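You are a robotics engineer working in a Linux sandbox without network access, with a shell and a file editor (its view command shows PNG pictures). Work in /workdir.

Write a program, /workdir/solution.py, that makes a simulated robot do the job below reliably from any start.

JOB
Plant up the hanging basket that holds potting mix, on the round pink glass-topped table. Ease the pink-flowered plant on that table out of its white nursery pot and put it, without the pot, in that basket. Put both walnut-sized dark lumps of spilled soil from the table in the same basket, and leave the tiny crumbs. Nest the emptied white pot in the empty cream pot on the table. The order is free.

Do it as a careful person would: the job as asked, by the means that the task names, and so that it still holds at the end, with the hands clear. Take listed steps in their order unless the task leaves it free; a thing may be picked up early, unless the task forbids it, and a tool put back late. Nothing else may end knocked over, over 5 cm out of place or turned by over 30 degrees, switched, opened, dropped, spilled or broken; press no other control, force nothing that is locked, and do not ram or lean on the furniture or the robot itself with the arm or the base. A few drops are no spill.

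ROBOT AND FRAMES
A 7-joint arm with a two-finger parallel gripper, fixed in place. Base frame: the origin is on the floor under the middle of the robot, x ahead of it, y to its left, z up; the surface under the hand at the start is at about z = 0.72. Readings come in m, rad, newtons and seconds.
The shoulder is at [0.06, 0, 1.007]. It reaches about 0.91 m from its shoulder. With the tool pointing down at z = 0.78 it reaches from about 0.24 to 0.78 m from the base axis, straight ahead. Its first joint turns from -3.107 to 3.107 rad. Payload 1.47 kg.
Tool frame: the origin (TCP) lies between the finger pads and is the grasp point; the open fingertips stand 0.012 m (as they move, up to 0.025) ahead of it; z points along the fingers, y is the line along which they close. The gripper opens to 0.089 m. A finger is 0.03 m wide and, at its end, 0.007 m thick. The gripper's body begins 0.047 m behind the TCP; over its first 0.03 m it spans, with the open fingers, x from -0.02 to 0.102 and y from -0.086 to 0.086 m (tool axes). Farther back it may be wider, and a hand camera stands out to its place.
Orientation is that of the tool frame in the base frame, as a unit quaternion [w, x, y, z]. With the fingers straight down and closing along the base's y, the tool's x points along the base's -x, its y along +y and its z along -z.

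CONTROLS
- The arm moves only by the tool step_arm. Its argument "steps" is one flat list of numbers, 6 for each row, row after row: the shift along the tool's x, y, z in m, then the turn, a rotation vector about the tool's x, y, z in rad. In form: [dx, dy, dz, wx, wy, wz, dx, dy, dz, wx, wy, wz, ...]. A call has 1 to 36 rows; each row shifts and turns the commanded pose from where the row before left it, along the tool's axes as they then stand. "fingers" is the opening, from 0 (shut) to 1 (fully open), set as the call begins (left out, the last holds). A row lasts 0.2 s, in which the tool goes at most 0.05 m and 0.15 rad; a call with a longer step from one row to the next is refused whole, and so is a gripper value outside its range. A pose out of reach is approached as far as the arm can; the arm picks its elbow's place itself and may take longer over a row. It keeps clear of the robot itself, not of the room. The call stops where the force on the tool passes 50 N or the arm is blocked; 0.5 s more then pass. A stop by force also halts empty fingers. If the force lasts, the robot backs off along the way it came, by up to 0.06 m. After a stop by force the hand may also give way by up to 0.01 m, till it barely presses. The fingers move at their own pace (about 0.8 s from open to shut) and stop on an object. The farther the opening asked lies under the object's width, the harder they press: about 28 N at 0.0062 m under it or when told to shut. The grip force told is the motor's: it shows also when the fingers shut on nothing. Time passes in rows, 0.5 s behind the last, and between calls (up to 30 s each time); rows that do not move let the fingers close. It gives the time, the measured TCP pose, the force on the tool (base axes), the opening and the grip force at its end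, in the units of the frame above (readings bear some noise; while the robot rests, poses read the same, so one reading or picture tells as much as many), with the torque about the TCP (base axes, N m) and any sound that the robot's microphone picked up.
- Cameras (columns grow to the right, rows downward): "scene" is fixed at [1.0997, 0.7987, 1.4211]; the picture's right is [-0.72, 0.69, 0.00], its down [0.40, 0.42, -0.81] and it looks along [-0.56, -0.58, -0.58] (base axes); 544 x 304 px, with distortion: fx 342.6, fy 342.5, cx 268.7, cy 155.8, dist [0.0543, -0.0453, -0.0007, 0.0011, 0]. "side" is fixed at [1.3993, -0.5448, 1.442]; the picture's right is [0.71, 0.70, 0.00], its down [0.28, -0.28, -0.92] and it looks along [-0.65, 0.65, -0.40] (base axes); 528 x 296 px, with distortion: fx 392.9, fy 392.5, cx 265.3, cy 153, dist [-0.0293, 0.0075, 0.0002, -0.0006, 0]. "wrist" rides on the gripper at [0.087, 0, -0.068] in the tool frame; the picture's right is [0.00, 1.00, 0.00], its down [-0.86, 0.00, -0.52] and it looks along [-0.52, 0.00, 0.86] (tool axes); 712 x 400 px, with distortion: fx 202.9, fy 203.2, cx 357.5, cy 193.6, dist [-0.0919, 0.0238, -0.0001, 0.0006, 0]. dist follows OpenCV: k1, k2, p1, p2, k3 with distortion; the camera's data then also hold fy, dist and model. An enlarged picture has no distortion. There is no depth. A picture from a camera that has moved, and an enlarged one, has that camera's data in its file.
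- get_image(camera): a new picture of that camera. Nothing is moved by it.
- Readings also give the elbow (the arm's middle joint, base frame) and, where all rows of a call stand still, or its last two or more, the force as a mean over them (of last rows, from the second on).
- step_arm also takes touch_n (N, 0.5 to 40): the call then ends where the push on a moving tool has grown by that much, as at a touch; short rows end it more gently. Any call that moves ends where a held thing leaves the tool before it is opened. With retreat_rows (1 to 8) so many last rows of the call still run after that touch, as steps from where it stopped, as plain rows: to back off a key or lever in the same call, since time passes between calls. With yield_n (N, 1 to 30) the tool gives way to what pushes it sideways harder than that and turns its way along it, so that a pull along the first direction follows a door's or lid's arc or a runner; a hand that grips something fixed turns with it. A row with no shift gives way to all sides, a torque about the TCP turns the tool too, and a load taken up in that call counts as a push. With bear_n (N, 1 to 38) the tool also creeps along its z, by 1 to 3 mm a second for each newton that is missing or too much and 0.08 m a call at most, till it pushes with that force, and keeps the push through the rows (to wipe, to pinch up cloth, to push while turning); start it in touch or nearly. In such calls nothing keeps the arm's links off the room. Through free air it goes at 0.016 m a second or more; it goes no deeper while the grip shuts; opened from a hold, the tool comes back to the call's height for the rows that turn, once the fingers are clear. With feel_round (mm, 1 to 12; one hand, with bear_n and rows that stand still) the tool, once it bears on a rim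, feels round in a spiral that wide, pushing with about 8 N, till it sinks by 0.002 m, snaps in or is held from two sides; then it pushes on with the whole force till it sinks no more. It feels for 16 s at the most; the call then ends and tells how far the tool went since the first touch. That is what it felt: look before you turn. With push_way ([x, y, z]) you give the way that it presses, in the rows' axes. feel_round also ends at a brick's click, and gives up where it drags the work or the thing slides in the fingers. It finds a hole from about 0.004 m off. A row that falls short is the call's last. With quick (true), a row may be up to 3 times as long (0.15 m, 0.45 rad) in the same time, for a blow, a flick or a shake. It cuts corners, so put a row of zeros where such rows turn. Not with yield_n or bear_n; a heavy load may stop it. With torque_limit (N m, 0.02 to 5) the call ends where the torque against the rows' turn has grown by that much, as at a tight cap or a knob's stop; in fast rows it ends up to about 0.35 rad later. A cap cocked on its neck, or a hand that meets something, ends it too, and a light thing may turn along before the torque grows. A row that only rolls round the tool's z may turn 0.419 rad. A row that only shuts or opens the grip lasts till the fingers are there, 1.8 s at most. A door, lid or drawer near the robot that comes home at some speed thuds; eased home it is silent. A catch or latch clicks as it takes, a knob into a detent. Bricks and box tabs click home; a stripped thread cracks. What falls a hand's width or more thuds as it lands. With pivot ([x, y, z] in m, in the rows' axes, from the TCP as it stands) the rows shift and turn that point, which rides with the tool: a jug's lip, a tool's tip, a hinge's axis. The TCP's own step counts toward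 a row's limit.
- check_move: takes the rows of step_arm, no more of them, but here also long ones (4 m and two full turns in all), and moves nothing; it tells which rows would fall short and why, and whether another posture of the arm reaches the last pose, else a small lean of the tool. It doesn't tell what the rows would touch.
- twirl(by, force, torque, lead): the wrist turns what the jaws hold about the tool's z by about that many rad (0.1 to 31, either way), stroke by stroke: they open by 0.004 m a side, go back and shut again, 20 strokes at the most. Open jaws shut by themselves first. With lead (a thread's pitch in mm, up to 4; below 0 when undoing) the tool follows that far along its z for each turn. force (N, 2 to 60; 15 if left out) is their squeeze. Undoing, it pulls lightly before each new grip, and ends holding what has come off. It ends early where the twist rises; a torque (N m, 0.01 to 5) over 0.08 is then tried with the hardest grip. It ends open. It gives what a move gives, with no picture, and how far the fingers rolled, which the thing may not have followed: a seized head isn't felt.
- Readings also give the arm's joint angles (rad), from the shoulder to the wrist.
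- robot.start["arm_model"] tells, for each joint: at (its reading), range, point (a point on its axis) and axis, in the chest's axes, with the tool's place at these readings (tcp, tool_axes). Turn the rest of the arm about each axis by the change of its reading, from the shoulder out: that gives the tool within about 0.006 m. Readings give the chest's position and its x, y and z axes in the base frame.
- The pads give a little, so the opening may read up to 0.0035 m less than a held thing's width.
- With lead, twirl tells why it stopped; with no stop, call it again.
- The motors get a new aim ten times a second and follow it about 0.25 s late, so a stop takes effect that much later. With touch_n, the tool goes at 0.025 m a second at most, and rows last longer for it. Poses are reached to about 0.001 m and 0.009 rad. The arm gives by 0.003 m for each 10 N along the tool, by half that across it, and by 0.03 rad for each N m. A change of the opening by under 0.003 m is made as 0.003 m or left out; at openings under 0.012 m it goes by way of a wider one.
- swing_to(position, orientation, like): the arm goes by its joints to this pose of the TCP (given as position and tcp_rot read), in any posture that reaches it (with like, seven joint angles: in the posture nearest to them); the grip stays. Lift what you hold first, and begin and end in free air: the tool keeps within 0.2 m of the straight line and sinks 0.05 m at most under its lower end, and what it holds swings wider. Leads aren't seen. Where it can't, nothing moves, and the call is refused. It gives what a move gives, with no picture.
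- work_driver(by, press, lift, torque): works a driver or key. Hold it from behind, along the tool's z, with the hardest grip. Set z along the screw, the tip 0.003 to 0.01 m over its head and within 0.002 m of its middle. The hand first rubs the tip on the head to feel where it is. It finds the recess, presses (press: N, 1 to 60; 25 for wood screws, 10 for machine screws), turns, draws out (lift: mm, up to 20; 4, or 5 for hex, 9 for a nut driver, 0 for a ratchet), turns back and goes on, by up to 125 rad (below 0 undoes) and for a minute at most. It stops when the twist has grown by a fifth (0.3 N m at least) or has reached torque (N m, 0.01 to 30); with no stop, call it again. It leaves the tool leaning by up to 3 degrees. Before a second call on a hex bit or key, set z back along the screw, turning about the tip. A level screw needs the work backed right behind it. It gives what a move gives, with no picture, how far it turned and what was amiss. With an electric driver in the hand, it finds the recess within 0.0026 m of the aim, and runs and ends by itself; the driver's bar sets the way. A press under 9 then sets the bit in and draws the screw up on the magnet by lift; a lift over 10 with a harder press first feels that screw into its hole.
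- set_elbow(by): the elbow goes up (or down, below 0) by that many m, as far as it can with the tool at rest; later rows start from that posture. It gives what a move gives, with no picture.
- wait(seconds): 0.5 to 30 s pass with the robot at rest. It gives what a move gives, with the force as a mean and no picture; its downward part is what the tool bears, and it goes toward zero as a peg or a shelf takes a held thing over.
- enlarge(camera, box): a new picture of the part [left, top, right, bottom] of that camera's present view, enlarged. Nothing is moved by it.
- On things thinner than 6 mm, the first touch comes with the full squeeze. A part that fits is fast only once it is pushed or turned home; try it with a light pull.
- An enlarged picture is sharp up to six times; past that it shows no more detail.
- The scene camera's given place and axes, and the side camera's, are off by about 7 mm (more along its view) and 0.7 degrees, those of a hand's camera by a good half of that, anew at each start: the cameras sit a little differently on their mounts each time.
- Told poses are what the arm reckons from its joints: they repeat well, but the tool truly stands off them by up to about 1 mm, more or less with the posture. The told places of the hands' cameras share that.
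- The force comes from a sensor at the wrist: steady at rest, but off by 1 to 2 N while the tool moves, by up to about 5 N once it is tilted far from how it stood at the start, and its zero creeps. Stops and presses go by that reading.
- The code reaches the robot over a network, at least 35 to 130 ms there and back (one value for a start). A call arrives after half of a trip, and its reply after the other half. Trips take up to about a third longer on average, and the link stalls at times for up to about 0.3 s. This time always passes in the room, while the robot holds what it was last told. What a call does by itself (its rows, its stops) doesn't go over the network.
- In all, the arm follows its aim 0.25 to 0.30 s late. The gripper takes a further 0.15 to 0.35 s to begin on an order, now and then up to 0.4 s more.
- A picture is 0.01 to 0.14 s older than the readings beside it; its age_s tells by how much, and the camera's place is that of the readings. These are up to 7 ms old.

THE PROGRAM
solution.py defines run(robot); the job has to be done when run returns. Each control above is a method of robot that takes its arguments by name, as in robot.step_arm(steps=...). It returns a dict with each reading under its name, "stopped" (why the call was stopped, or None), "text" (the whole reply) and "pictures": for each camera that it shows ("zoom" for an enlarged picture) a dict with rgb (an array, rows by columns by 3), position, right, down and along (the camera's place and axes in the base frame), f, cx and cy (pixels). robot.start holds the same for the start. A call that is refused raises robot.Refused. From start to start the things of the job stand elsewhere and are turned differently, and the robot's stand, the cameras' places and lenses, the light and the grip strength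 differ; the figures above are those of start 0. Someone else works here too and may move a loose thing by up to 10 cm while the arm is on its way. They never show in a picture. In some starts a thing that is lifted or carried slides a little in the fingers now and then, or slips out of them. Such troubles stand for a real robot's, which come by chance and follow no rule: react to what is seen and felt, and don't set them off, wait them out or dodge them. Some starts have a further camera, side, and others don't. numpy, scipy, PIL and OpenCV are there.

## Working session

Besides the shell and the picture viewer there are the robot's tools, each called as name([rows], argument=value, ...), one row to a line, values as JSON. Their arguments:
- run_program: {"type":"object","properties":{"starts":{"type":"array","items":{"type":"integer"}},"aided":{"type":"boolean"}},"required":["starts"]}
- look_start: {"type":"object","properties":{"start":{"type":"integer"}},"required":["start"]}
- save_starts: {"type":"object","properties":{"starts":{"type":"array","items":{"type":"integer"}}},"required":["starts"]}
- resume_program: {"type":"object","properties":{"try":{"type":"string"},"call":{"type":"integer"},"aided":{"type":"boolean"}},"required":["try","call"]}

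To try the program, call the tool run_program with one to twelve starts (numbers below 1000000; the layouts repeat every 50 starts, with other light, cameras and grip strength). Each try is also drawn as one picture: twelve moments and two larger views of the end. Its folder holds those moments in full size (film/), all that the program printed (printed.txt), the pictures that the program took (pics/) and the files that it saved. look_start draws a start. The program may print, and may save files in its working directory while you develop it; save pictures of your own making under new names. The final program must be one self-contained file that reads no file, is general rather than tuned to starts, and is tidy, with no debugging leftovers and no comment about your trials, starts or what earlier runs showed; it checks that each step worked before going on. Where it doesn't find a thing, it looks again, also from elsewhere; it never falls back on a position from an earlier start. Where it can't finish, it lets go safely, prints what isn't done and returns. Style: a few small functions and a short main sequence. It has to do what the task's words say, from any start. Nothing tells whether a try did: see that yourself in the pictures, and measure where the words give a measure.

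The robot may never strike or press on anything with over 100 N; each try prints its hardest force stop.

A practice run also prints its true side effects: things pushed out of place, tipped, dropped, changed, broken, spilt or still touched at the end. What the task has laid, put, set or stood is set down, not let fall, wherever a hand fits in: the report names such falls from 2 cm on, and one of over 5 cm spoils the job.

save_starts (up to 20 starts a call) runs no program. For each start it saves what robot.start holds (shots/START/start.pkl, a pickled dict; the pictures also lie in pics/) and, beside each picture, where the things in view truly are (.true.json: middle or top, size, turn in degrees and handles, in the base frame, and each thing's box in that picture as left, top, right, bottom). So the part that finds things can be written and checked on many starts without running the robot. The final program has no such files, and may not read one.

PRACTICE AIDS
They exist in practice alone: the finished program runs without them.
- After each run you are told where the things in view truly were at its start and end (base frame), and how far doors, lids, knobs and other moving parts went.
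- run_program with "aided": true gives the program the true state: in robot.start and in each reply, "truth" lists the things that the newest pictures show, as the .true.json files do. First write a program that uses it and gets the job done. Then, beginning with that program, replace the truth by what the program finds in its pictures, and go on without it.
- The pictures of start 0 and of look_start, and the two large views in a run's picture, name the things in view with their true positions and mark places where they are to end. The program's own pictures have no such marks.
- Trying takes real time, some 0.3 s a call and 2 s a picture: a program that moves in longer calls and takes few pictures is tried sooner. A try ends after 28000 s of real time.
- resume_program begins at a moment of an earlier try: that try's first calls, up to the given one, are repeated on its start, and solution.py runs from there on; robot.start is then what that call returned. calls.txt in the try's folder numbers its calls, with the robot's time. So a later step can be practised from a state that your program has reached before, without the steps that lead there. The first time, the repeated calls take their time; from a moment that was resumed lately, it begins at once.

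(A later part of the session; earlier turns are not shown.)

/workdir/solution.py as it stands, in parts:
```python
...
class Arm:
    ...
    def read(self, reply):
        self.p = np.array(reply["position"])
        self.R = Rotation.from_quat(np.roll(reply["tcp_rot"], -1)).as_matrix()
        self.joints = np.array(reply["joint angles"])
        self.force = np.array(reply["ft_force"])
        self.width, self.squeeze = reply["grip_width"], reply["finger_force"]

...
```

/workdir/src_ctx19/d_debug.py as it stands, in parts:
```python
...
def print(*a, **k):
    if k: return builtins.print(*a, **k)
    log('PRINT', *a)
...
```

```bash
cd /workdir; ls runs/148_start137/film | tr '\n' ' '; python3 - <<'E'
import glob,numpy as np
from PIL import Image,ImageDraw
from scipy.spatial.transform import Rotation
from itertools import permutations
ref=np.array([[0.473,0.225,0.904],[0.411,0.292,0.901],[0.419,0.167,0.896],[0.343,0.237,0.874]])-[0.413,0.229,0.776]
E={137:([0.303,0.79,0.841],[[0.314,0.748,0.968],[0.23,0.797,0.939],[0.354,0.817,0.97],[0.278,0.867,0.955]]),
138:([0.723,0.532,0.849],[[0.699,0.482,0.972],[0.663,0.573,0.949],[0.772,0.514,0.98],[0.742,0.6,0.97]]),
139:([0.682,0.49,0.839],[[0.673,0.457,0.97],[0.63,0.543,0.937],[0.745,0.49,0.966],[0.711,0.574,0.947]]),
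140:([0.643,0.532,0.841],[[0.66,0.508,0.972],[0.599,0.585,0.941],[0.725,0.55,0.954],[0.678,0.627,0.937]]),
141:([0.763,0.498,0.844],[[0.746,0.461,0.972],[0.712,0.55,0.943],[0.82,0.49,0.972],[0.793,0.576,0.956]]),
142:([0.696,0.494,0.84],[[0.67,0.556,0.942],[0.726,0.475,0.969],[0.792,0.509,0.942],[0.75,0.589,0.926]]),
143:([0.684,0.501,0.845],[[0.665,0.46,0.972],[0.625,0.546,0.943],[0.737,0.495,0.976],[0.703,0.579,0.96]]),
144:([0.727,0.453,0.844],[[0.712,0.421,0.973],[0.676,0.509,0.939],[0.786,0.449,0.972],[0.759,0.534,0.953]]),
145:([0.724,0.526,0.843],[[0.722,0.505,0.976],[0.672,0.583,0.94],[0.791,0.543,0.966],[0.749,0.622,0.942]]),
146:([0.725,0.464,0.845],[[0.711,0.423,0.973],[0.674,0.513,0.945],[0.785,0.453,0.973],[0.756,0.54,0.959]])}
print()
for s,(c,sh) in E.items():
    R,e=min((Rotation.align_vectors(np.array(p)-c,ref) for p in permutations(sh)),key=lambda x:x[1])
    print(s,'lean %.0f fit %.0f mm'%(np.degrees(np.arccos(R.as_matrix()[2,2])),e*1000),end=' | ')
W=Image.new('RGB',(4*420,3*236))
for k,s in enumerate(E):
    f=sorted(glob.glob(f'runs/148_start{s}/film/*'))
    im=Image.open(f'runs/148_start{s}/film.png').crop((960,410,1280,590)) if not f else Image.open([x for x in f if x.endswith(('png','jpg'))][-1])
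    im=im.convert('RGB').resize((420,236)); ImageDraw.Draw(im).text((4,4),str(s),fill='yellow'); W.paste(im,(k%4*420,k//4*236))
W.save('ends148.png')
E
```

```text
00_0s.png 01_26s.png 02_46s.png 03_74s.png 04_100s.png 05_117s.png 06_152s.png 07_181s.png 08_228s.png 09_284s.png 10_341s.png 11_425s.png 
137 lean 9 fit 6 mm | 138 lean 4 fit 8 mm | 139 lean 13 fit 6 mm | 140 lean 21 fit 3 mm | 141 lean 10 fit 8 mm | 142 lean 27 fit 4 mm | 143 lean 8 fit 8 mm | 144 lean 12 fit 5 mm | 145 lean 18 fit 8 mm | 146 lean 9 fit 6 mm | 
```

View /workdir/ends148.png

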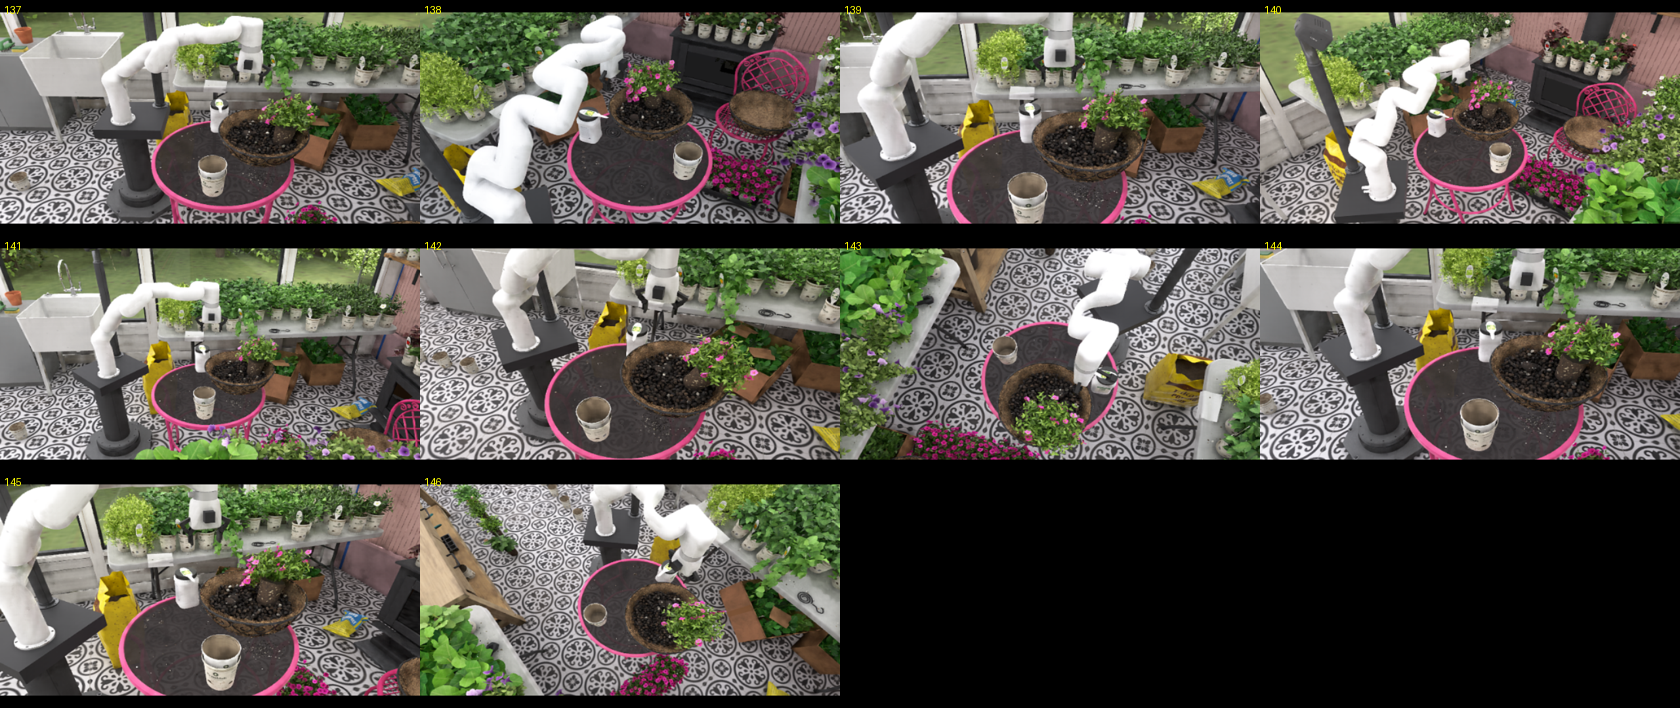

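```bash
cd /workdir && cmp solution.py runs/148_start137/solution.py && echo same && grep -n -i "truth\|open(\|pickle\|log(\|debug\|#.*start [0-9]" solution.py; wc -l solution.py
```

```text
same
409:        r, g, b = np.log(cv2.GaussianBlur(picture["rgb"].astype(np.float32), (0, 0), 1.2) + 8).transpose(2, 0, 1)
1292 solution.py
```

run_program(starts=[166,170,174,175,185,186], aided=false)

```text
start 166: the program ran to its end; ended at 438 s after 228 calls; force stops 0; side effects: none; picture: runs/149_start166/film.png
truly, at the start (base frame, m): pink calibrachoa plant middle [0.378, 0.264, 0.776], turned -45.0 degrees; planted hanging basket middle [0.643, 0.485, 0.798], turned -35.0 degrees; soil clod middle [0.424, 0.157, 0.736], turned 39.0 degrees; soil clod middle [0.522, 0.2, 0.732], turned -127.0 degrees; pink calibrachoa nursery pot middle [0.378, 0.264, 0.781], turned -165.0 degrees; spare nursery pot middle [0.672, 0.163, 0.781], turned -45.0 degrees; pink calibrachoa shoots middle [0.376, 0.327, 0.901], turned to 0.2 degrees (shut 0.0, open -50.0); pink calibrachoa shoots middle [0.307, 0.273, 0.874], turned to 0.2 degrees (shut 0.0, open -50.0); plant label middle [0.382, 0.48, 0.89], turned 51.0 degrees; plant food jar lid middle [0.36, 0.499, 0.88], turned -39.0 degrees; pink calibrachoa shoots middle [0.383, 0.202, 0.896], turned to 0.1 degrees (shut 0.0, open -50.0); pink calibrachoa shoots middle [0.438, 0.26, 0.904], turned to 0.1 degrees (shut 0.0, open -50.0); plant food jar middle [0.36, 0.499, 0.803], turned -39.0 degrees
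truly, at the end (base frame, m): pink calibrachoa plant middle [0.681, 0.567, 0.843], turned -59.0 degrees; planted hanging basket middle [0.643, 0.486, 0.798], turned -35.0 degrees; soil clod middle [0.575, 0.463, 0.82], turned 80.0 degrees; soil clod middle [0.562, 0.521, 0.797], turned 145.0 degrees; pink calibrachoa nursery pot middle [0.671, 0.161, 0.818], turned 175.0 degrees; spare nursery pot middle [0.671, 0.161, 0.781], turned -44.0 degrees; plant label middle [0.382, 0.48, 0.89], turned 51.0 degrees; plant food jar lid middle [0.36, 0.499, 0.88], turned -39.0 degrees; pink calibrachoa shoots middle [0.684, 0.538, 0.974], turned to -0.5 degrees (shut 0.0, open -50.0); pink calibrachoa shoots middle [0.629, 0.618, 0.941], turned to -3.5 degrees (shut 0.0, open -50.0); plant food jar middle [0.36, 0.499, 0.803], turned -39.0 degrees; pink calibrachoa shoots middle [0.752, 0.578, 0.964], turned to 0.6 degrees (shut 0.0, open -50.0); pink calibrachoa shoots middle [0.709, 0.657, 0.946], turned to 0.9 degrees (shut 0.0, open -50.0); basket hanger cord middle [0.462, 0.498, 0.723]; basket hanger hook middle [0.445, 0.58, 0.723], turned 15.0 degrees; soil crumb middle [0.304, 0.411, 0.724], turned -45.0 degrees
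truly, parts that move: pink calibrachoa shoots turns from 0 (shut) to -50 (open) degrees: 0.2 at the start, 0.2 to 0.2 on the way, 0.2 at the end; pink calibrachoa shoots turns from 0 (shut) to -50 (open) degrees: 0.2 at the start, 0.2 to 0.2 on the way, 0.2 at the end; pink calibrachoa shoots turns from 0 (shut) to -50 (open) degrees: 0.1 at the start, 0.1 to 0.1 on the way, 0.1 at the end; pink calibrachoa shoots turns from 0 (shut) to -50 (open) degrees: 0.1 at the start, 0.1 to 0.1 on the way, 0.1 at the end; pink calibrachoa shoots turns from 0 (shut) to -50 (open) degrees: -9.2 at the start, -9.2 to -9.2 on the way, -9.2 at the end; pink calibrachoa shoots turns from 0 (shut) to -50 (open) degrees: 0.2 at the start, 0.2 to 0.2 on the way, 0.2 at the end; pink calibrachoa shoots turns from 0 (shut) to -50 (open) degrees: 0.1 at the start, 0.1 to 0.1 on the way, 0.1 at the end; pink calibrachoa shoots turns from 0 (shut) to -50 (open) degrees: 0.2 at the start, 0.2 to 0.2 on the way, 0.2 at the end

start 170: the program ran to its end; ended at 460 s after 238 calls; force stops 0; side effects: none; picture: runs/149_start170/film.png
truly, at the start (base frame, m): planted hanging basket middle [0.679, 0.45, 0.798], turned -35.0 degrees; soil clod middle [0.54, 0.186, 0.736], turned -125.0 degrees; soil clod middle [0.521, 0.062, 0.732], turned 43.0 degrees; pink calibrachoa nursery pot middle [0.413, 0.229, 0.781], turned -165.0 degrees; spare nursery pot middle [0.707, 0.128, 0.781], turned -45.0 degrees; pink calibrachoa shoots middle [0.419, 0.167, 0.896], turned to 0.1 degrees (shut 0.0, open -50.0); pink calibrachoa shoots middle [0.473, 0.225, 0.904], turned to 0.1 degrees (shut 0.0, open -50.0); pink calibrachoa shoots middle [0.343, 0.237, 0.874],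 turned to 0.2 degrees (shut 0.0, open -50.0); pink calibrachoa shoots middle [0.411, 0.292, 0.901], turned to 0.2 degrees (shut 0.0, open -50.0); plant label middle [0.417, 0.444, 0.89], turned 51.0 degrees; plant food jar lid middle [0.395, 0.464, 0.88], turned -39.0 degrees
truly, at the end (base frame, m): pink calibrachoa plant middle [0.723, 0.53, 0.842], turned -63.0 degrees; planted hanging basket middle [0.679, 0.45, 0.798], turned -35.0 degrees; soil clod middle [0.607, 0.446, 0.809], turned -9.0 degrees; soil clod middle [0.6, 0.482, 0.79], turned 146.0 degrees; pink calibrachoa nursery pot middle [0.703, 0.124, 0.817], turned 173.0 degrees; spare nursery pot middle [0.704, 0.124, 0.781], turned -41.0 degrees; plant label middle [0.417, 0.444, 0.89], turned 51.0 degrees; plant food jar lid middle [0.395, 0.464, 0.88], turned -39.0 degrees; pink calibrachoa shoots middle [0.725, 0.503, 0.974], turned to -0.4 degrees (shut 0.0, open -50.0); pink calibrachoa shoots middle [0.676, 0.585, 0.941], turned to -4.2 degrees (shut 0.0, open -50.0); plant food jar middle [0.395, 0.464, 0.803], turned -39.0 degrees; pink calibrachoa shoots middle [0.796, 0.539, 0.963], turned to 0.6 degrees (shut 0.0, open -50.0); pink calibrachoa shoots middle [0.757, 0.62, 0.943], turned to 1.0 degrees (shut 0.0, open -50.0); basket hanger cord middle [0.498, 0.462, 0.723]; basket hanger hook middle [0.481, 0.545, 0.723], turned 15.0 degrees; soil crumb middle [0.382, 0.29, 0.725], turned -45.0 degrees
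truly, parts that move: pink calibrachoa shoots turns from 0 (shut) to -50 (open) degrees: 0.1 at the start, 0.1 to 0.1 on the way, 0.1 at the end; pink calibrachoa shoots turns from 0 (shut) to -50 (open) degrees: 0.1 at the start, 0.1 to 0.1 on the way, 0.1 at the end; pink calibrachoa shoots turns from 0 (shut) to -50 (open) degrees: 0.2 at the start, 0.2 to 0.2 on the way, 0.2 at the end; pink calibrachoa shoots turns from 0 (shut) to -50 (open) degrees: 0.2 at the start, 0.2 to 0.2 on the way, 0.2 at the end; pink calibrachoa shoots turns from 0 (shut) to -50 (open) degrees: 0.1 at the start, 0.1 to 0.1 on the way, 0.1 at the end; pink calibrachoa shoots turns from 0 (shut) to -50 (open) degrees: 0.2 at the start, 0.2 to 0.2 on the way, 0.2 at the end; pink calibrachoa shoots turns from 0 (shut) to -50 (open) degrees: -10.2 at the start, -10.2 to -10.2 on the way, -10.2 at the end; pink calibrachoa shoots turns from 0 (shut) to -50 (open) degrees: 0.1 at the start, 0.1 to 0.1 on the way, 0.1 at the end
gather_clod: the lump is no longer there

start 174: the program ran to its end; ended at 446 s after 244 calls; force stops 0; side effects: none; picture: runs/149_start174/film.png
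truly, at the start (base frame, m): pink calibrachoa plant middle [0.413, 0.158, 0.776], turned -45.0 degrees; planted hanging basket middle [0.679, 0.379, 0.798], turned -35.0 degrees; soil clod middle [0.48, 0.051, 0.736], turned 13.0 degrees; soil clod middle [0.549, 0.109, 0.732], turned 15.0 degrees; pink calibrachoa nursery pot middle [0.413, 0.158, 0.781], turned -165.0 degrees; spare nursery pot middle [0.707, 0.057, 0.781], turned -45.0 degrees; pink calibrachoa shoots middle [0.412, 0.221, 0.901], turned to 0.2 degrees (shut 0.0, open -50.0); pink calibrachoa shoots middle [0.474, 0.154, 0.904], turned to 0.1 degrees (shut 0.0, open -50.0); pink calibrachoa shoots middle [0.419, 0.096, 0.896], turned to 0.1 degrees (shut 0.0, open -50.0); pink calibrachoa shoots middle [0.343, 0.166, 0.874], turned to 0.2 degrees (shut 0.0, open -50.0); plant label middle [0.417, 0.373, 0.89], turned 51.0 degrees; plant food jar lid middle [0.395, 0.393, 0.88], turned -39.0 degrees; plant food jar middle [0.395, 0.393, 0.803], turned -39.0 degrees
truly, at the end (base frame, m): pink calibrachoa plant middle [0.737, 0.459, 0.839], turned -55.0 degrees; planted hanging basket middle [0.679, 0.379, 0.798], turned -35.0 degrees; soil clod middle [0.602, 0.367, 0.817], turned 159.0 degrees; soil clod middle [0.651, 0.304, 0.777], turned -98.0 degrees; pink calibrachoa nursery pot middle [0.708, 0.054, 0.818], turned 170.0 degrees; spare nursery pot middle [0.708, 0.054, 0.781], turned -45.0 degrees; plant label middle [0.417, 0.373, 0.89], turned 51.0 degrees; plant food jar lid middle [0.395, 0.393, 0.88], turned -39.0 degrees; pink calibrachoa shoots middle [0.717, 0.526, 0.94], turned to -5.4 degrees (shut 0.0, open -50.0); pink calibrachoa shoots middle [0.781, 0.452, 0.966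], turned to -0.5 degrees (shut 0.0, open -50.0); plant food jar middle [0.395, 0.393, 0.803], turned -39.0 degrees; basket hanger cord middle [0.498, 0.391, 0.723]; pink calibrachoa shoots middle [0.791, 0.565, 0.913], turned to 0.9 degrees (shut 0.0, open -50.0); pink calibrachoa shoots middle [0.841, 0.489, 0.93], turned to 0.3 degrees (shut 0.0, open -50.0); basket hanger hook middle [0.481, 0.474, 0.723], turned 15.0 degrees; soil crumb middle [0.382, 0.219, 0.725], turned -45.0 degrees
truly, parts that move: pink calibrachoa shoots turns from 0 (shut) to -50 (open) degrees: 0.2 at the start, 0.2 to 0.2 on the way, 0.2 at the end; pink calibrachoa shoots turns from 0 (shut) to -50 (open) degrees: 0.1 at the start, 0.1 to 0.1 on the way, 0.1 at the end; pink calibrachoa shoots turns from 0 (shut) to -50 (open) degrees: 0.1 at the start, -5.9 to 0.1 on the way, -5.9 at the end; pink calibrachoa shoots turns from 0 (shut) to -50 (open) degrees: 0.2 at the start, 0.2 to 0.2 on the way, 0.2 at the end; pink calibrachoa shoots turns from 0 (shut) to -50 (open) degrees: 0.2 at the start, 0.2 to 0.3 on the way, 0.3 at the end; pink calibrachoa shoots turns from 0 (shut) to -50 (open) degrees: -9.8 at the start, -11.1 to -9.8 on the way, -11.1 at the end; pink calibrachoa shoots turns from 0 (shut) to -50 (open) degrees: 0.1 at the start, 0.1 to 0.1 on the way, 0.1 at the end; pink calibrachoa shoots turns from 0 (shut) to -50 (open) degrees: 0.2 at the start, 0.2 to 0.2 on the way, 0.2 at the end
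gather_clod: the lump is no longer there

start 175: the program ran to its end; ended at 428 s after 227 calls; force stops 0; side effects: none; picture: runs/149_start175/film.png
truly, at the start (base frame, m): pink calibrachoa plant middle [0.342, 0.228, 0.776], turned -45.0 degrees; planted hanging basket middle [0.608, 0.45, 0.798], turned -35.0 degrees; soil clod middle [0.416, 0.08, 0.736], turned 21.0 degrees; soil clod middle [0.524, 0.148, 0.732], turned -77.0 degrees; pink calibrachoa nursery pot middle [0.342, 0.229, 0.781], turned -165.0 degrees; spare nursery pot middle [0.636, 0.128, 0.781], turned -45.0 degrees; plant label middle [0.346, 0.444, 0.89], turned 51.0 degrees; plant food jar lid middle [0.324, 0.464, 0.88], turned -39.0 degrees; pink calibrachoa shoots middle [0.341, 0.292, 0.901], turned to 0.2 degrees (shut 0.0, open -50.0); pink calibrachoa shoots middle [0.272, 0.237, 0.874], turned to 0.2 degrees (shut 0.0, open -50.0); pink calibrachoa shoots middle [0.403, 0.225, 0.904], turned to 0.1 degrees (shut 0.0, open -50.0); plant food jar middle [0.324, 0.464, 0.803], turned -39.0 degrees; pink calibrachoa shoots middle [0.348, 0.167, 0.896], turned to 0.1 degrees (shut 0.0, open -50.0); basket hanger cord middle [0.427, 0.462, 0.723]; basket hanger hook middle [0.41, 0.545, 0.723], turned 15.0 degrees
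truly, at the end (base frame, m): pink calibrachoa plant middle [0.657, 0.509, 0.841], turned -67.0 degrees; planted hanging basket middle [0.608, 0.45, 0.798], turned -35.0 degrees; soil clod middle [0.54, 0.426, 0.821], turned 165.0 degrees; soil clod middle [0.524, 0.476, 0.792], turned -22.0 degrees; pink calibrachoa nursery pot middle [0.633, 0.126, 0.821], turned 178.0 degrees; spare nursery pot middle [0.633, 0.126, 0.781], turned -45.0 degrees; pink calibrachoa shoots middle [0.635, 0.513, 0.959], turned to -0.1 degrees (shut 0.0, open -50.0); plant label middle [0.346, 0.444, 0.89], turned 51.0 degrees; plant food jar lid middle [0.324, 0.464, 0.88], turned -39.0 degrees; pink calibrachoa shoots middle [0.683, 0.422, 0.939], turned to 0.0 degrees (shut 0.0, open -50.0); pink calibrachoa shoots middle [0.723, 0.539, 0.961], turned to 0.7 degrees (shut 0.0, open -50.0); pink calibrachoa shoots middle [0.753, 0.458, 0.931], turned to -0.5 degrees (shut 0.0, open -50.0); plant food jar middle [0.324, 0.464, 0.803], turned -39.0 degrees; basket hanger cord middle [0.427, 0.462, 0.723]; basket hanger hook middle [0.41, 0.545, 0.723], turned 15.0 degrees; soil crumb middle [0.309, 0.286, 0.725], turned -45.0 degrees
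truly, parts that move: pink calibrachoa shoots turns from 0 (shut) to -50 (open) degrees: 0.2 at the start, 0.2 to 0.2 on the way, 0.2 at the end; pink calibrachoa shoots turns from 0 (shut) to -50 (open) degrees: 0.2 at the start, 0.2 to 0.2 on the way, 0.2 at the end; pink calibrachoa shoots turns from 0 (shut) to -50 (open) degrees: 0.1 at the start, 0.1 to 0.1 on the way, 0.1 at the end; pink calibrachoa shoots turns from 0 (shut) to -50 (open) degrees: 0.1 at the start, 0.1 to 0.1 on the way, 0.1 at the end; pink calibrachoa shoots turns from 0 (shut) to -50 (open) degrees: -9 at the start, -9 to -9 on the way, -9 at the end; pink calibrachoa shoots turns from 0 (shut) to -50 (open) degrees: 0.2 at the start, 0.2 to 0.2 on the way, 0.2 at the end; pink calibrachoa shoots turns from 0 (shut) to -50 (open) degrees: 0.1 at the start, 0.1 to 0.1 on the way, 0.1 at the end; pink calibrachoa shoots turns from 0 (shut) to -50 (open) degrees: 0.2 at the start, 0.2 to 0.2 on the way, 0.2 at the end

start 185: the program ran to its end; ended at 401 s after 218 calls; force stops 0; side effects: none; picture: runs/149_start185/film.png
truly, at the start (base frame, m): pink calibrachoa plant middle [0.378, 0.264, 0.776], turned -45.0 degrees; planted hanging basket middle [0.643, 0.485, 0.798], turned -35.0 degrees; soil clod middle [0.456, 0.144, 0.736], turned -145.0 degrees; soil clod middle [0.558, 0.068, 0.732], turned 134.0 degrees; pink calibrachoa nursery pot middle [0.378, 0.264, 0.781], turned -165.0 degrees; spare nursery pot middle [0.672, 0.163, 0.781], turned -45.0 degrees; pink calibrachoa shoots middle [0.383, 0.202, 0.896], turned to 0.1 degrees (shut 0.0, open -50.0); pink calibrachoa shoots middle [0.438, 0.26, 0.904], turned to 0.1 degrees (shut 0.0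, open -50.0); pink calibrachoa shoots middle [0.376, 0.327, 0.901], turned to 0.2 degrees (shut 0.0, open -50.0); pink calibrachoa shoots middle [0.307, 0.273, 0.874], turned to 0.2 degrees (shut 0.0, open -50.0); plant label middle [0.382, 0.48, 0.89], turned 51.0 degrees; plant food jar lid middle [0.36, 0.499, 0.88], turned -39.0 degrees
truly, at the end (base frame, m): pink calibrachoa plant middle [0.678, 0.566, 0.842], turned -59.0 degrees; planted hanging basket middle [0.643, 0.485, 0.798], turned -35.0 degrees; soil clod middle [0.573, 0.493, 0.803], turned 63.0 degrees; soil clod middle [0.557, 0.515, 0.795], turned 141.0 degrees; pink calibrachoa nursery pot middle [0.669, 0.16, 0.817], turned 167.0 degrees; spare nursery pot middle [0.669, 0.161, 0.781], turned -45.0 degrees; plant label middle [0.382, 0.48, 0.89], turned 51.0 degrees; plant food jar lid middle [0.36, 0.499, 0.88], turned -39.0 degrees; pink calibrachoa shoots middle [0.672, 0.534, 0.972], turned to -0.6 degrees (shut 0.0, open -50.0); pink calibrachoa shoots middle [0.62, 0.613, 0.94], turned to -6.3 degrees (shut 0.0, open -50.0); plant food jar middle [0.36, 0.499, 0.803], turned -39.0 degrees; pink calibrachoa shoots middle [0.739, 0.575, 0.968], turned to 0.5 degrees (shut 0.0, open -50.0); pink calibrachoa shoots middle [0.696, 0.654, 0.949], turned to 0.8 degrees (shut 0.0, open -50.0); basket hanger cord middle [0.462, 0.498, 0.723]; basket hanger hook middle [0.445, 0.58, 0.723], turned 15.0 degrees; soil crumb middle [0.304, 0.411, 0.724], turned -45.0 degrees
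truly, parts that move: pink calibrachoa shoots turns from 0 (shut) to -50 (open) degrees: 0.1 at the start, 0.1 to 0.1 on the way, 0.1 at the end; pink calibrachoa shoots turns from 0 (shut) to -50 (open) degrees: 0.1 at the start, 0.1 to 0.1 on the way, 0.1 at the end; pink calibrachoa shoots turns from 0 (shut) to -50 (open) degrees: 0.2 at the start, 0.2 to 0.2 on the way, 0.2 at the end; pink calibrachoa shoots turns from 0 (shut) to -50 (open) degrees: 0.2 at the start, 0.2 to 0.2 on the way, 0.2 at the end; pink calibrachoa shoots turns from 0 (shut) to -50 (open) degrees: -9.7 at the start, -9.7 to -9.7 on the way, -9.7 at the end; pink calibrachoa shoots turns from 0 (shut) to -50 (open) degrees: 0.2 at the start, 0.2 to 0.2 on the way, 0.2 at the end; pink calibrachoa shoots turns from 0 (shut) to -50 (open) degrees: 0.1 at the start, 0.1 to 0.1 on the way, 0.1 at the end; pink calibrachoa shoots turns from 0 (shut) to -50 (open) degrees: 0.2 at the start, 0.2 to 0.2 on the way, 0.2 at the end

start 186: the program ran to its end; ended at 424 s after 228 calls; force stops 0; side effects: none; picture: runs/149_start186/film.png
truly, at the start (base frame, m): pink calibrachoa plant middle [0.378, 0.193, 0.776], turned -45.0 degrees; planted hanging basket middle [0.643, 0.415, 0.798], turned -35.0 degrees; soil clod middle [0.404, 0.049, 0.736], turned -166.0 degrees; soil clod middle [0.546, 0.142, 0.732], turned -136.0 degrees; pink calibrachoa nursery pot middle [0.378, 0.193, 0.781], turned -165.0 degrees; spare nursery pot middle [0.672, 0.092, 0.781], turned -45.0 degrees; pink calibrachoa shoots middle [0.376, 0.256, 0.901], turned to 0.2 degrees (shut 0.0, open -50.0); pink calibrachoa shoots middle [0.438, 0.189, 0.904], turned to 0.1 degrees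 (shut 0.0, open -50.0); plant label middle [0.382, 0.409, 0.89], turned 51.0 degrees; pink calibrachoa shoots middle [0.307, 0.202, 0.874], turned to 0.2 degrees (shut 0.0, open -50.0); pink calibrachoa shoots middle [0.383, 0.132, 0.896], turned to 0.1 degrees (shut 0.0, open -50.0); plant food jar lid middle [0.36, 0.428, 0.88], turned -39.0 degrees; plant food jar middle [0.36, 0.428, 0.803], turned -39.0 degrees; soil crumb middle [0.3, 0.307, 0.725], turned -45.0 degrees; soil crumb middle [0.304, 0.34, 0.724], turned -45.0 degrees; basket hanger cord middle [0.462, 0.427, 0.723]
truly, at the end (base frame, m): pink calibrachoa plant middle [0.683, 0.489, 0.838], turned -65.0 degrees; planted hanging basket middle [0.644, 0.415, 0.798], turned -35.0 degrees; soil clod middle [0.566, 0.405, 0.813], turned -130.0 degrees; soil clod middle [0.572, 0.433, 0.786], turned -37.0 degrees; pink calibrachoa nursery pot middle [0.67, 0.091, 0.817], turned 168.0 degrees; spare nursery pot middle [0.67, 0.092, 0.781], turned -43.0 degrees; pink calibrachoa shoots middle [0.684, 0.459, 0.969], turned to -0.6 degrees (shut 0.0, open -50.0); pink calibrachoa shoots middle [0.637, 0.544, 0.937], turned to -4.0 degrees (shut 0.0, open -50.0); plant label middle [0.382, 0.409, 0.89], turned 51.0 degrees; plant food jar lid middle [0.36, 0.428, 0.88], turned -39.0 degrees; pink calibrachoa shoots middle [0.755, 0.493, 0.959], turned to 0.6 degrees (shut 0.0, open -50.0); pink calibrachoa shoots middle [0.719, 0.576, 0.941], turned to 0.9 degrees (shut 0.0, open -50.0); plant food jar middle [0.36, 0.428, 0.803], turned -39.0 degrees; basket hanger cord middle [0.462, 0.427, 0.723]; basket hanger hook middle [0.445, 0.509, 0.723], turned 15.0 degrees; soil crumb middle [0.3, 0.307,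 0.725], turned -45.0 degrees
truly, parts that move: pink calibrachoa shoots turns from 0 (shut) to -50 (open) degrees: 0.2 at the start, 0.2 to 0.2 on the way, 0.2 at the end; pink calibrachoa shoots turns from 0 (shut) to -50 (open) degrees: 0.1 at the start, 0.1 to 0.1 on the way, 0.1 at the end; pink calibrachoa shoots turns from 0 (shut) to -50 (open) degrees: 0.2 at the start, 0.2 to 0.2 on the way, 0.2 at the end; pink calibrachoa shoots turns from 0 (shut) to -50 (open) degrees: 0.1 at the start, 0.1 to 0.1 on the way, 0.1 at the end; pink calibrachoa shoots turns from 0 (shut) to -50 (open) degrees: -9.3 at the start, -9.3 to -9.3 on the way, -9.3 at the end; pink calibrachoa shoots turns from 0 (shut) to -50 (open) degrees: 0.2 at the start, 0.2 to 0.2 on the way, 0.2 at the end; pink calibrachoa shoots turns from 0 (shut) to -50 (open) degrees: 0.1 at the start, 0.1 to 0.1 on the way, 0.1 at the end; pink calibrachoa shoots turns from 0 (shut) to -50 (open) degrees: 0.2 at the start, 0.2 to 0.2 on the way, 0.2 at the end
```

```bash
cd /workdir; python3 - <<'E'
import glob,numpy as np
from PIL import Image,ImageDraw
from scipy.spatial.transform import Rotation
from itertools import permutations
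ref=np.array([[0.473,0.225,0.904],[0.411,0.292,0.901],[0.419,0.167,0.896],[0.343,0.237,0.874]])-[0.413,0.229,0.776]
E={166:([0.681,0.567,0.843],[[0.684,0.538,0.974],[0.629,0.618,0.941],[0.752,0.578,0.964],[0.709,0.657,0.946]]),
170:([0.723,0.53,0.842],[[0.725,0.503,0.974],[0.676,0.585,0.941],[0.796,0.539,0.963],[0.757,0.62,0.943]]),
174:([0.737,0.459,0.839],[[0.717,0.526,0.94],[0.781,0.452,0.966],[0.791,0.565,0.913],[0.841,0.489,0.93]]),
175:([0.657,0.509,0.841],[[0.635,0.513,0.959],[0.683,0.422,0.939],[0.723,0.539,0.961],[0.753,0.458,0.931]]),
185:([0.678,0.566,0.842],[[0.672,0.534,0.972],[0.62,0.613,0.94],[0.739,0.575,0.968],[0.696,0.654,0.949]]),
186:([0.683,0.489,0.838],[[0.684,0.459,0.969],[0.637,0.544,0.937],[0.755,0.493,0.959],[0.719,0.576,0.941]])}
for s,(c,sh) in E.items():
    R,e=min((Rotation.align_vectors(np.array(p)-c,ref) for p in permutations(sh)),key=lambda x:x[1])
    print(s,'lean %.0f fit %.0f mm'%(np.degrees(np.arccos(R.as_matrix()[2,2])),e*1000),end=' | ')
W=Image.new('RGB',(3*500,2*280))
for k,s in enumerate(E):
    im=Image.open(sorted(glob.glob(f'runs/149_start{s}/film/*.png'))[-1]).convert('RGB').resize((500,280)); ImageDraw.Draw(im).text((4,4),str(s),fill='yellow'); W.paste(im,(k%3*500,k//3*280))
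W.save('ends149.png')
E
echo; sed -n 44,112p runs/149_start174/calls.txt | awk '{printf "%s:%s:%s ", $1,$2,substr($4,1,4)}'
```

```text
166 lean 16 fit 4 mm | 170 lean 17 fit 5 mm | 174 lean 34 fit 6 mm | 175 lean 26 fit 2 mm | 185 lean 13 fit 7 mm | 186 lean 16 fit 5 mm | 
44:67.1:step 45:68.1:wait 46:68.2:get_ 47:71.5:step 48:72.6:step 49:73.8:step 50:76.7:step 51:78.9:step 52:79.9:wait 53:81.1:step 54:84.1:step 55:86.0:swin 56:87.5:step 57:88.6:wait 58:88.7:get_ 59:92.8:swin 60:93.6:step 61:94.6:wait 62:94.7:get_ 63:99.5:swin 64:100.2:step 65:101.3:wait 66:101.4:get_ 67:101.5:enla 68:103.8:swin 69:105.1:step 70:117.3:step 71:118.4:wait 72:118.5:get_ 73:119.7:step 74:122.3:step 75:124.3:swin 76:126.4:step 77:127.5:wait 78:127.5:get_ 79:131.7:swin 80:132.5:step 81:133.5:wait 82:133.6:get_ 83:135.8:swin 84:136.6:step 85:137.7:wait 86:137.7:get_ 87:137.9:enla 88:144.3:swin 89:145.6:step 90:156.7:step 91:157.7:wait 92:157.8:get_ 93:161.0:step 94:162.2:step 95:163.9:step 96:167.4:step 97:172.8:step 98:175.8:step 99:177.3:wait 100:178.8:step 101:180.3:wait 102:181.5:step 103:182.8:step 104:184.2:step 105:186.6:swin 106:188.8:step 107:189.8:wait 108:189.9:get_ 109:194.0:swin 110:194.8:step 111:195.9:wait 112:195.9:get_ 
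```

View /workdir/ends149.png

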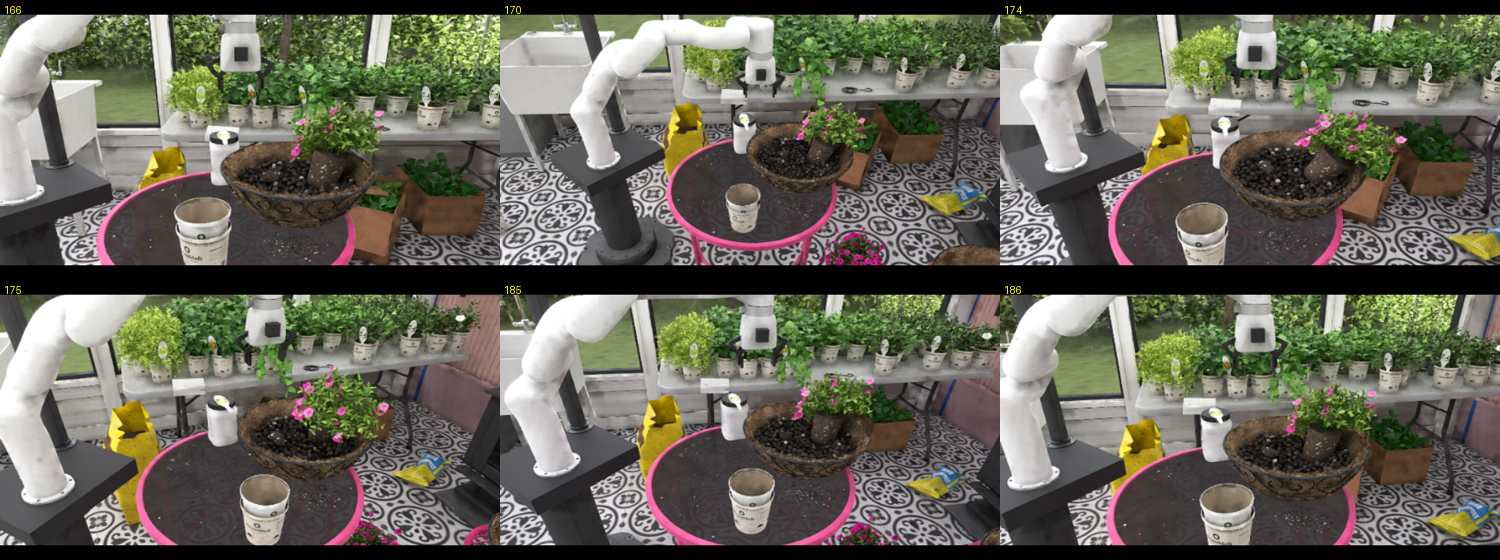

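```bash
cd /workdir && python3 - <<'E'
import glob,re
for d in sorted(glob.glob('runs/14[89]_start*')):
    s=''.join({'step_arm':'s','wait':'w','get_image':'g','swing_to':'T','enlarge':'E'}[l.split()[3]] for l in open(d+'/calls.txt') if len(l.split())>3 and l.split()[0].isdigit())
    print(d[-3:],re.findall(r'E(Ts+wg[sw]*|Ts+|s*)(?=T)',s),open(d+'/printed.txt').read().strip().replace('\n',' / '))
E
cmp solution.py runs/149_start186/solution.py && echo "solution.py = tested version"
```

```text
137 ['Tsswgsssssswswsss', 'Tsswgsssssswswsss'] 
138 ['Tsswgsssssswswsss', 'Tsswgss', 'Tsswgsssssswswsss'] gather_clod: the lump is no longer there
139 ['Tsswgsssssswswsss', 'Tsswgss', 'Tsswgsssssswswsss'] gather_clod: the lump is no longer there
140 ['Tsswgsssssswswsss', 'Tsswgsssssswswsss'] 
141 ['Tsswgsssssswswsss', 'Tssss', 'Tsswgsssssswswsss'] gather_clod: something is in the hand's way
142 ['Tsswgsssssswswsss', 'Tsswgsssssswswsss'] 
143 ['Tsswgsssssswswsss', 'Tsswgsssssswswsss'] 
144 ['Tsswgsssssswswsss', 'Tsswgsssssswswsss'] 
145 ['Tsswgsssssswswsss', 'Tsswgsssssswswsss'] 
146 ['Tsswgsssssswswsss', 'Tsswgsssssssss', 'Tsswgsssssswswsss'] gather_clod: missed the lump
166 ['Tsswgsssssswswsss', 'Tsswgsssssswswsss'] 
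170 ['Tsswgss', 'Tsswgsssssswswsss', 'Tsswgsssssswswsss'] gather_clod: the lump is no longer there
174 ['Tsswgssssswss', 'Tsswgss', 'Tsswgsssssswswsss'] gather_clod: the lump is no longer there
175 ['Tsswgsssssswswsss', 'Tsswgsssssswswsss'] 
185 ['Tsswgsssssswswsss', 'Tsswgsssssswswsss'] 
186 ['Tsswgsssssswswsss', 'Tsswgsssssswswsss'] 
solution.py = tested version
```

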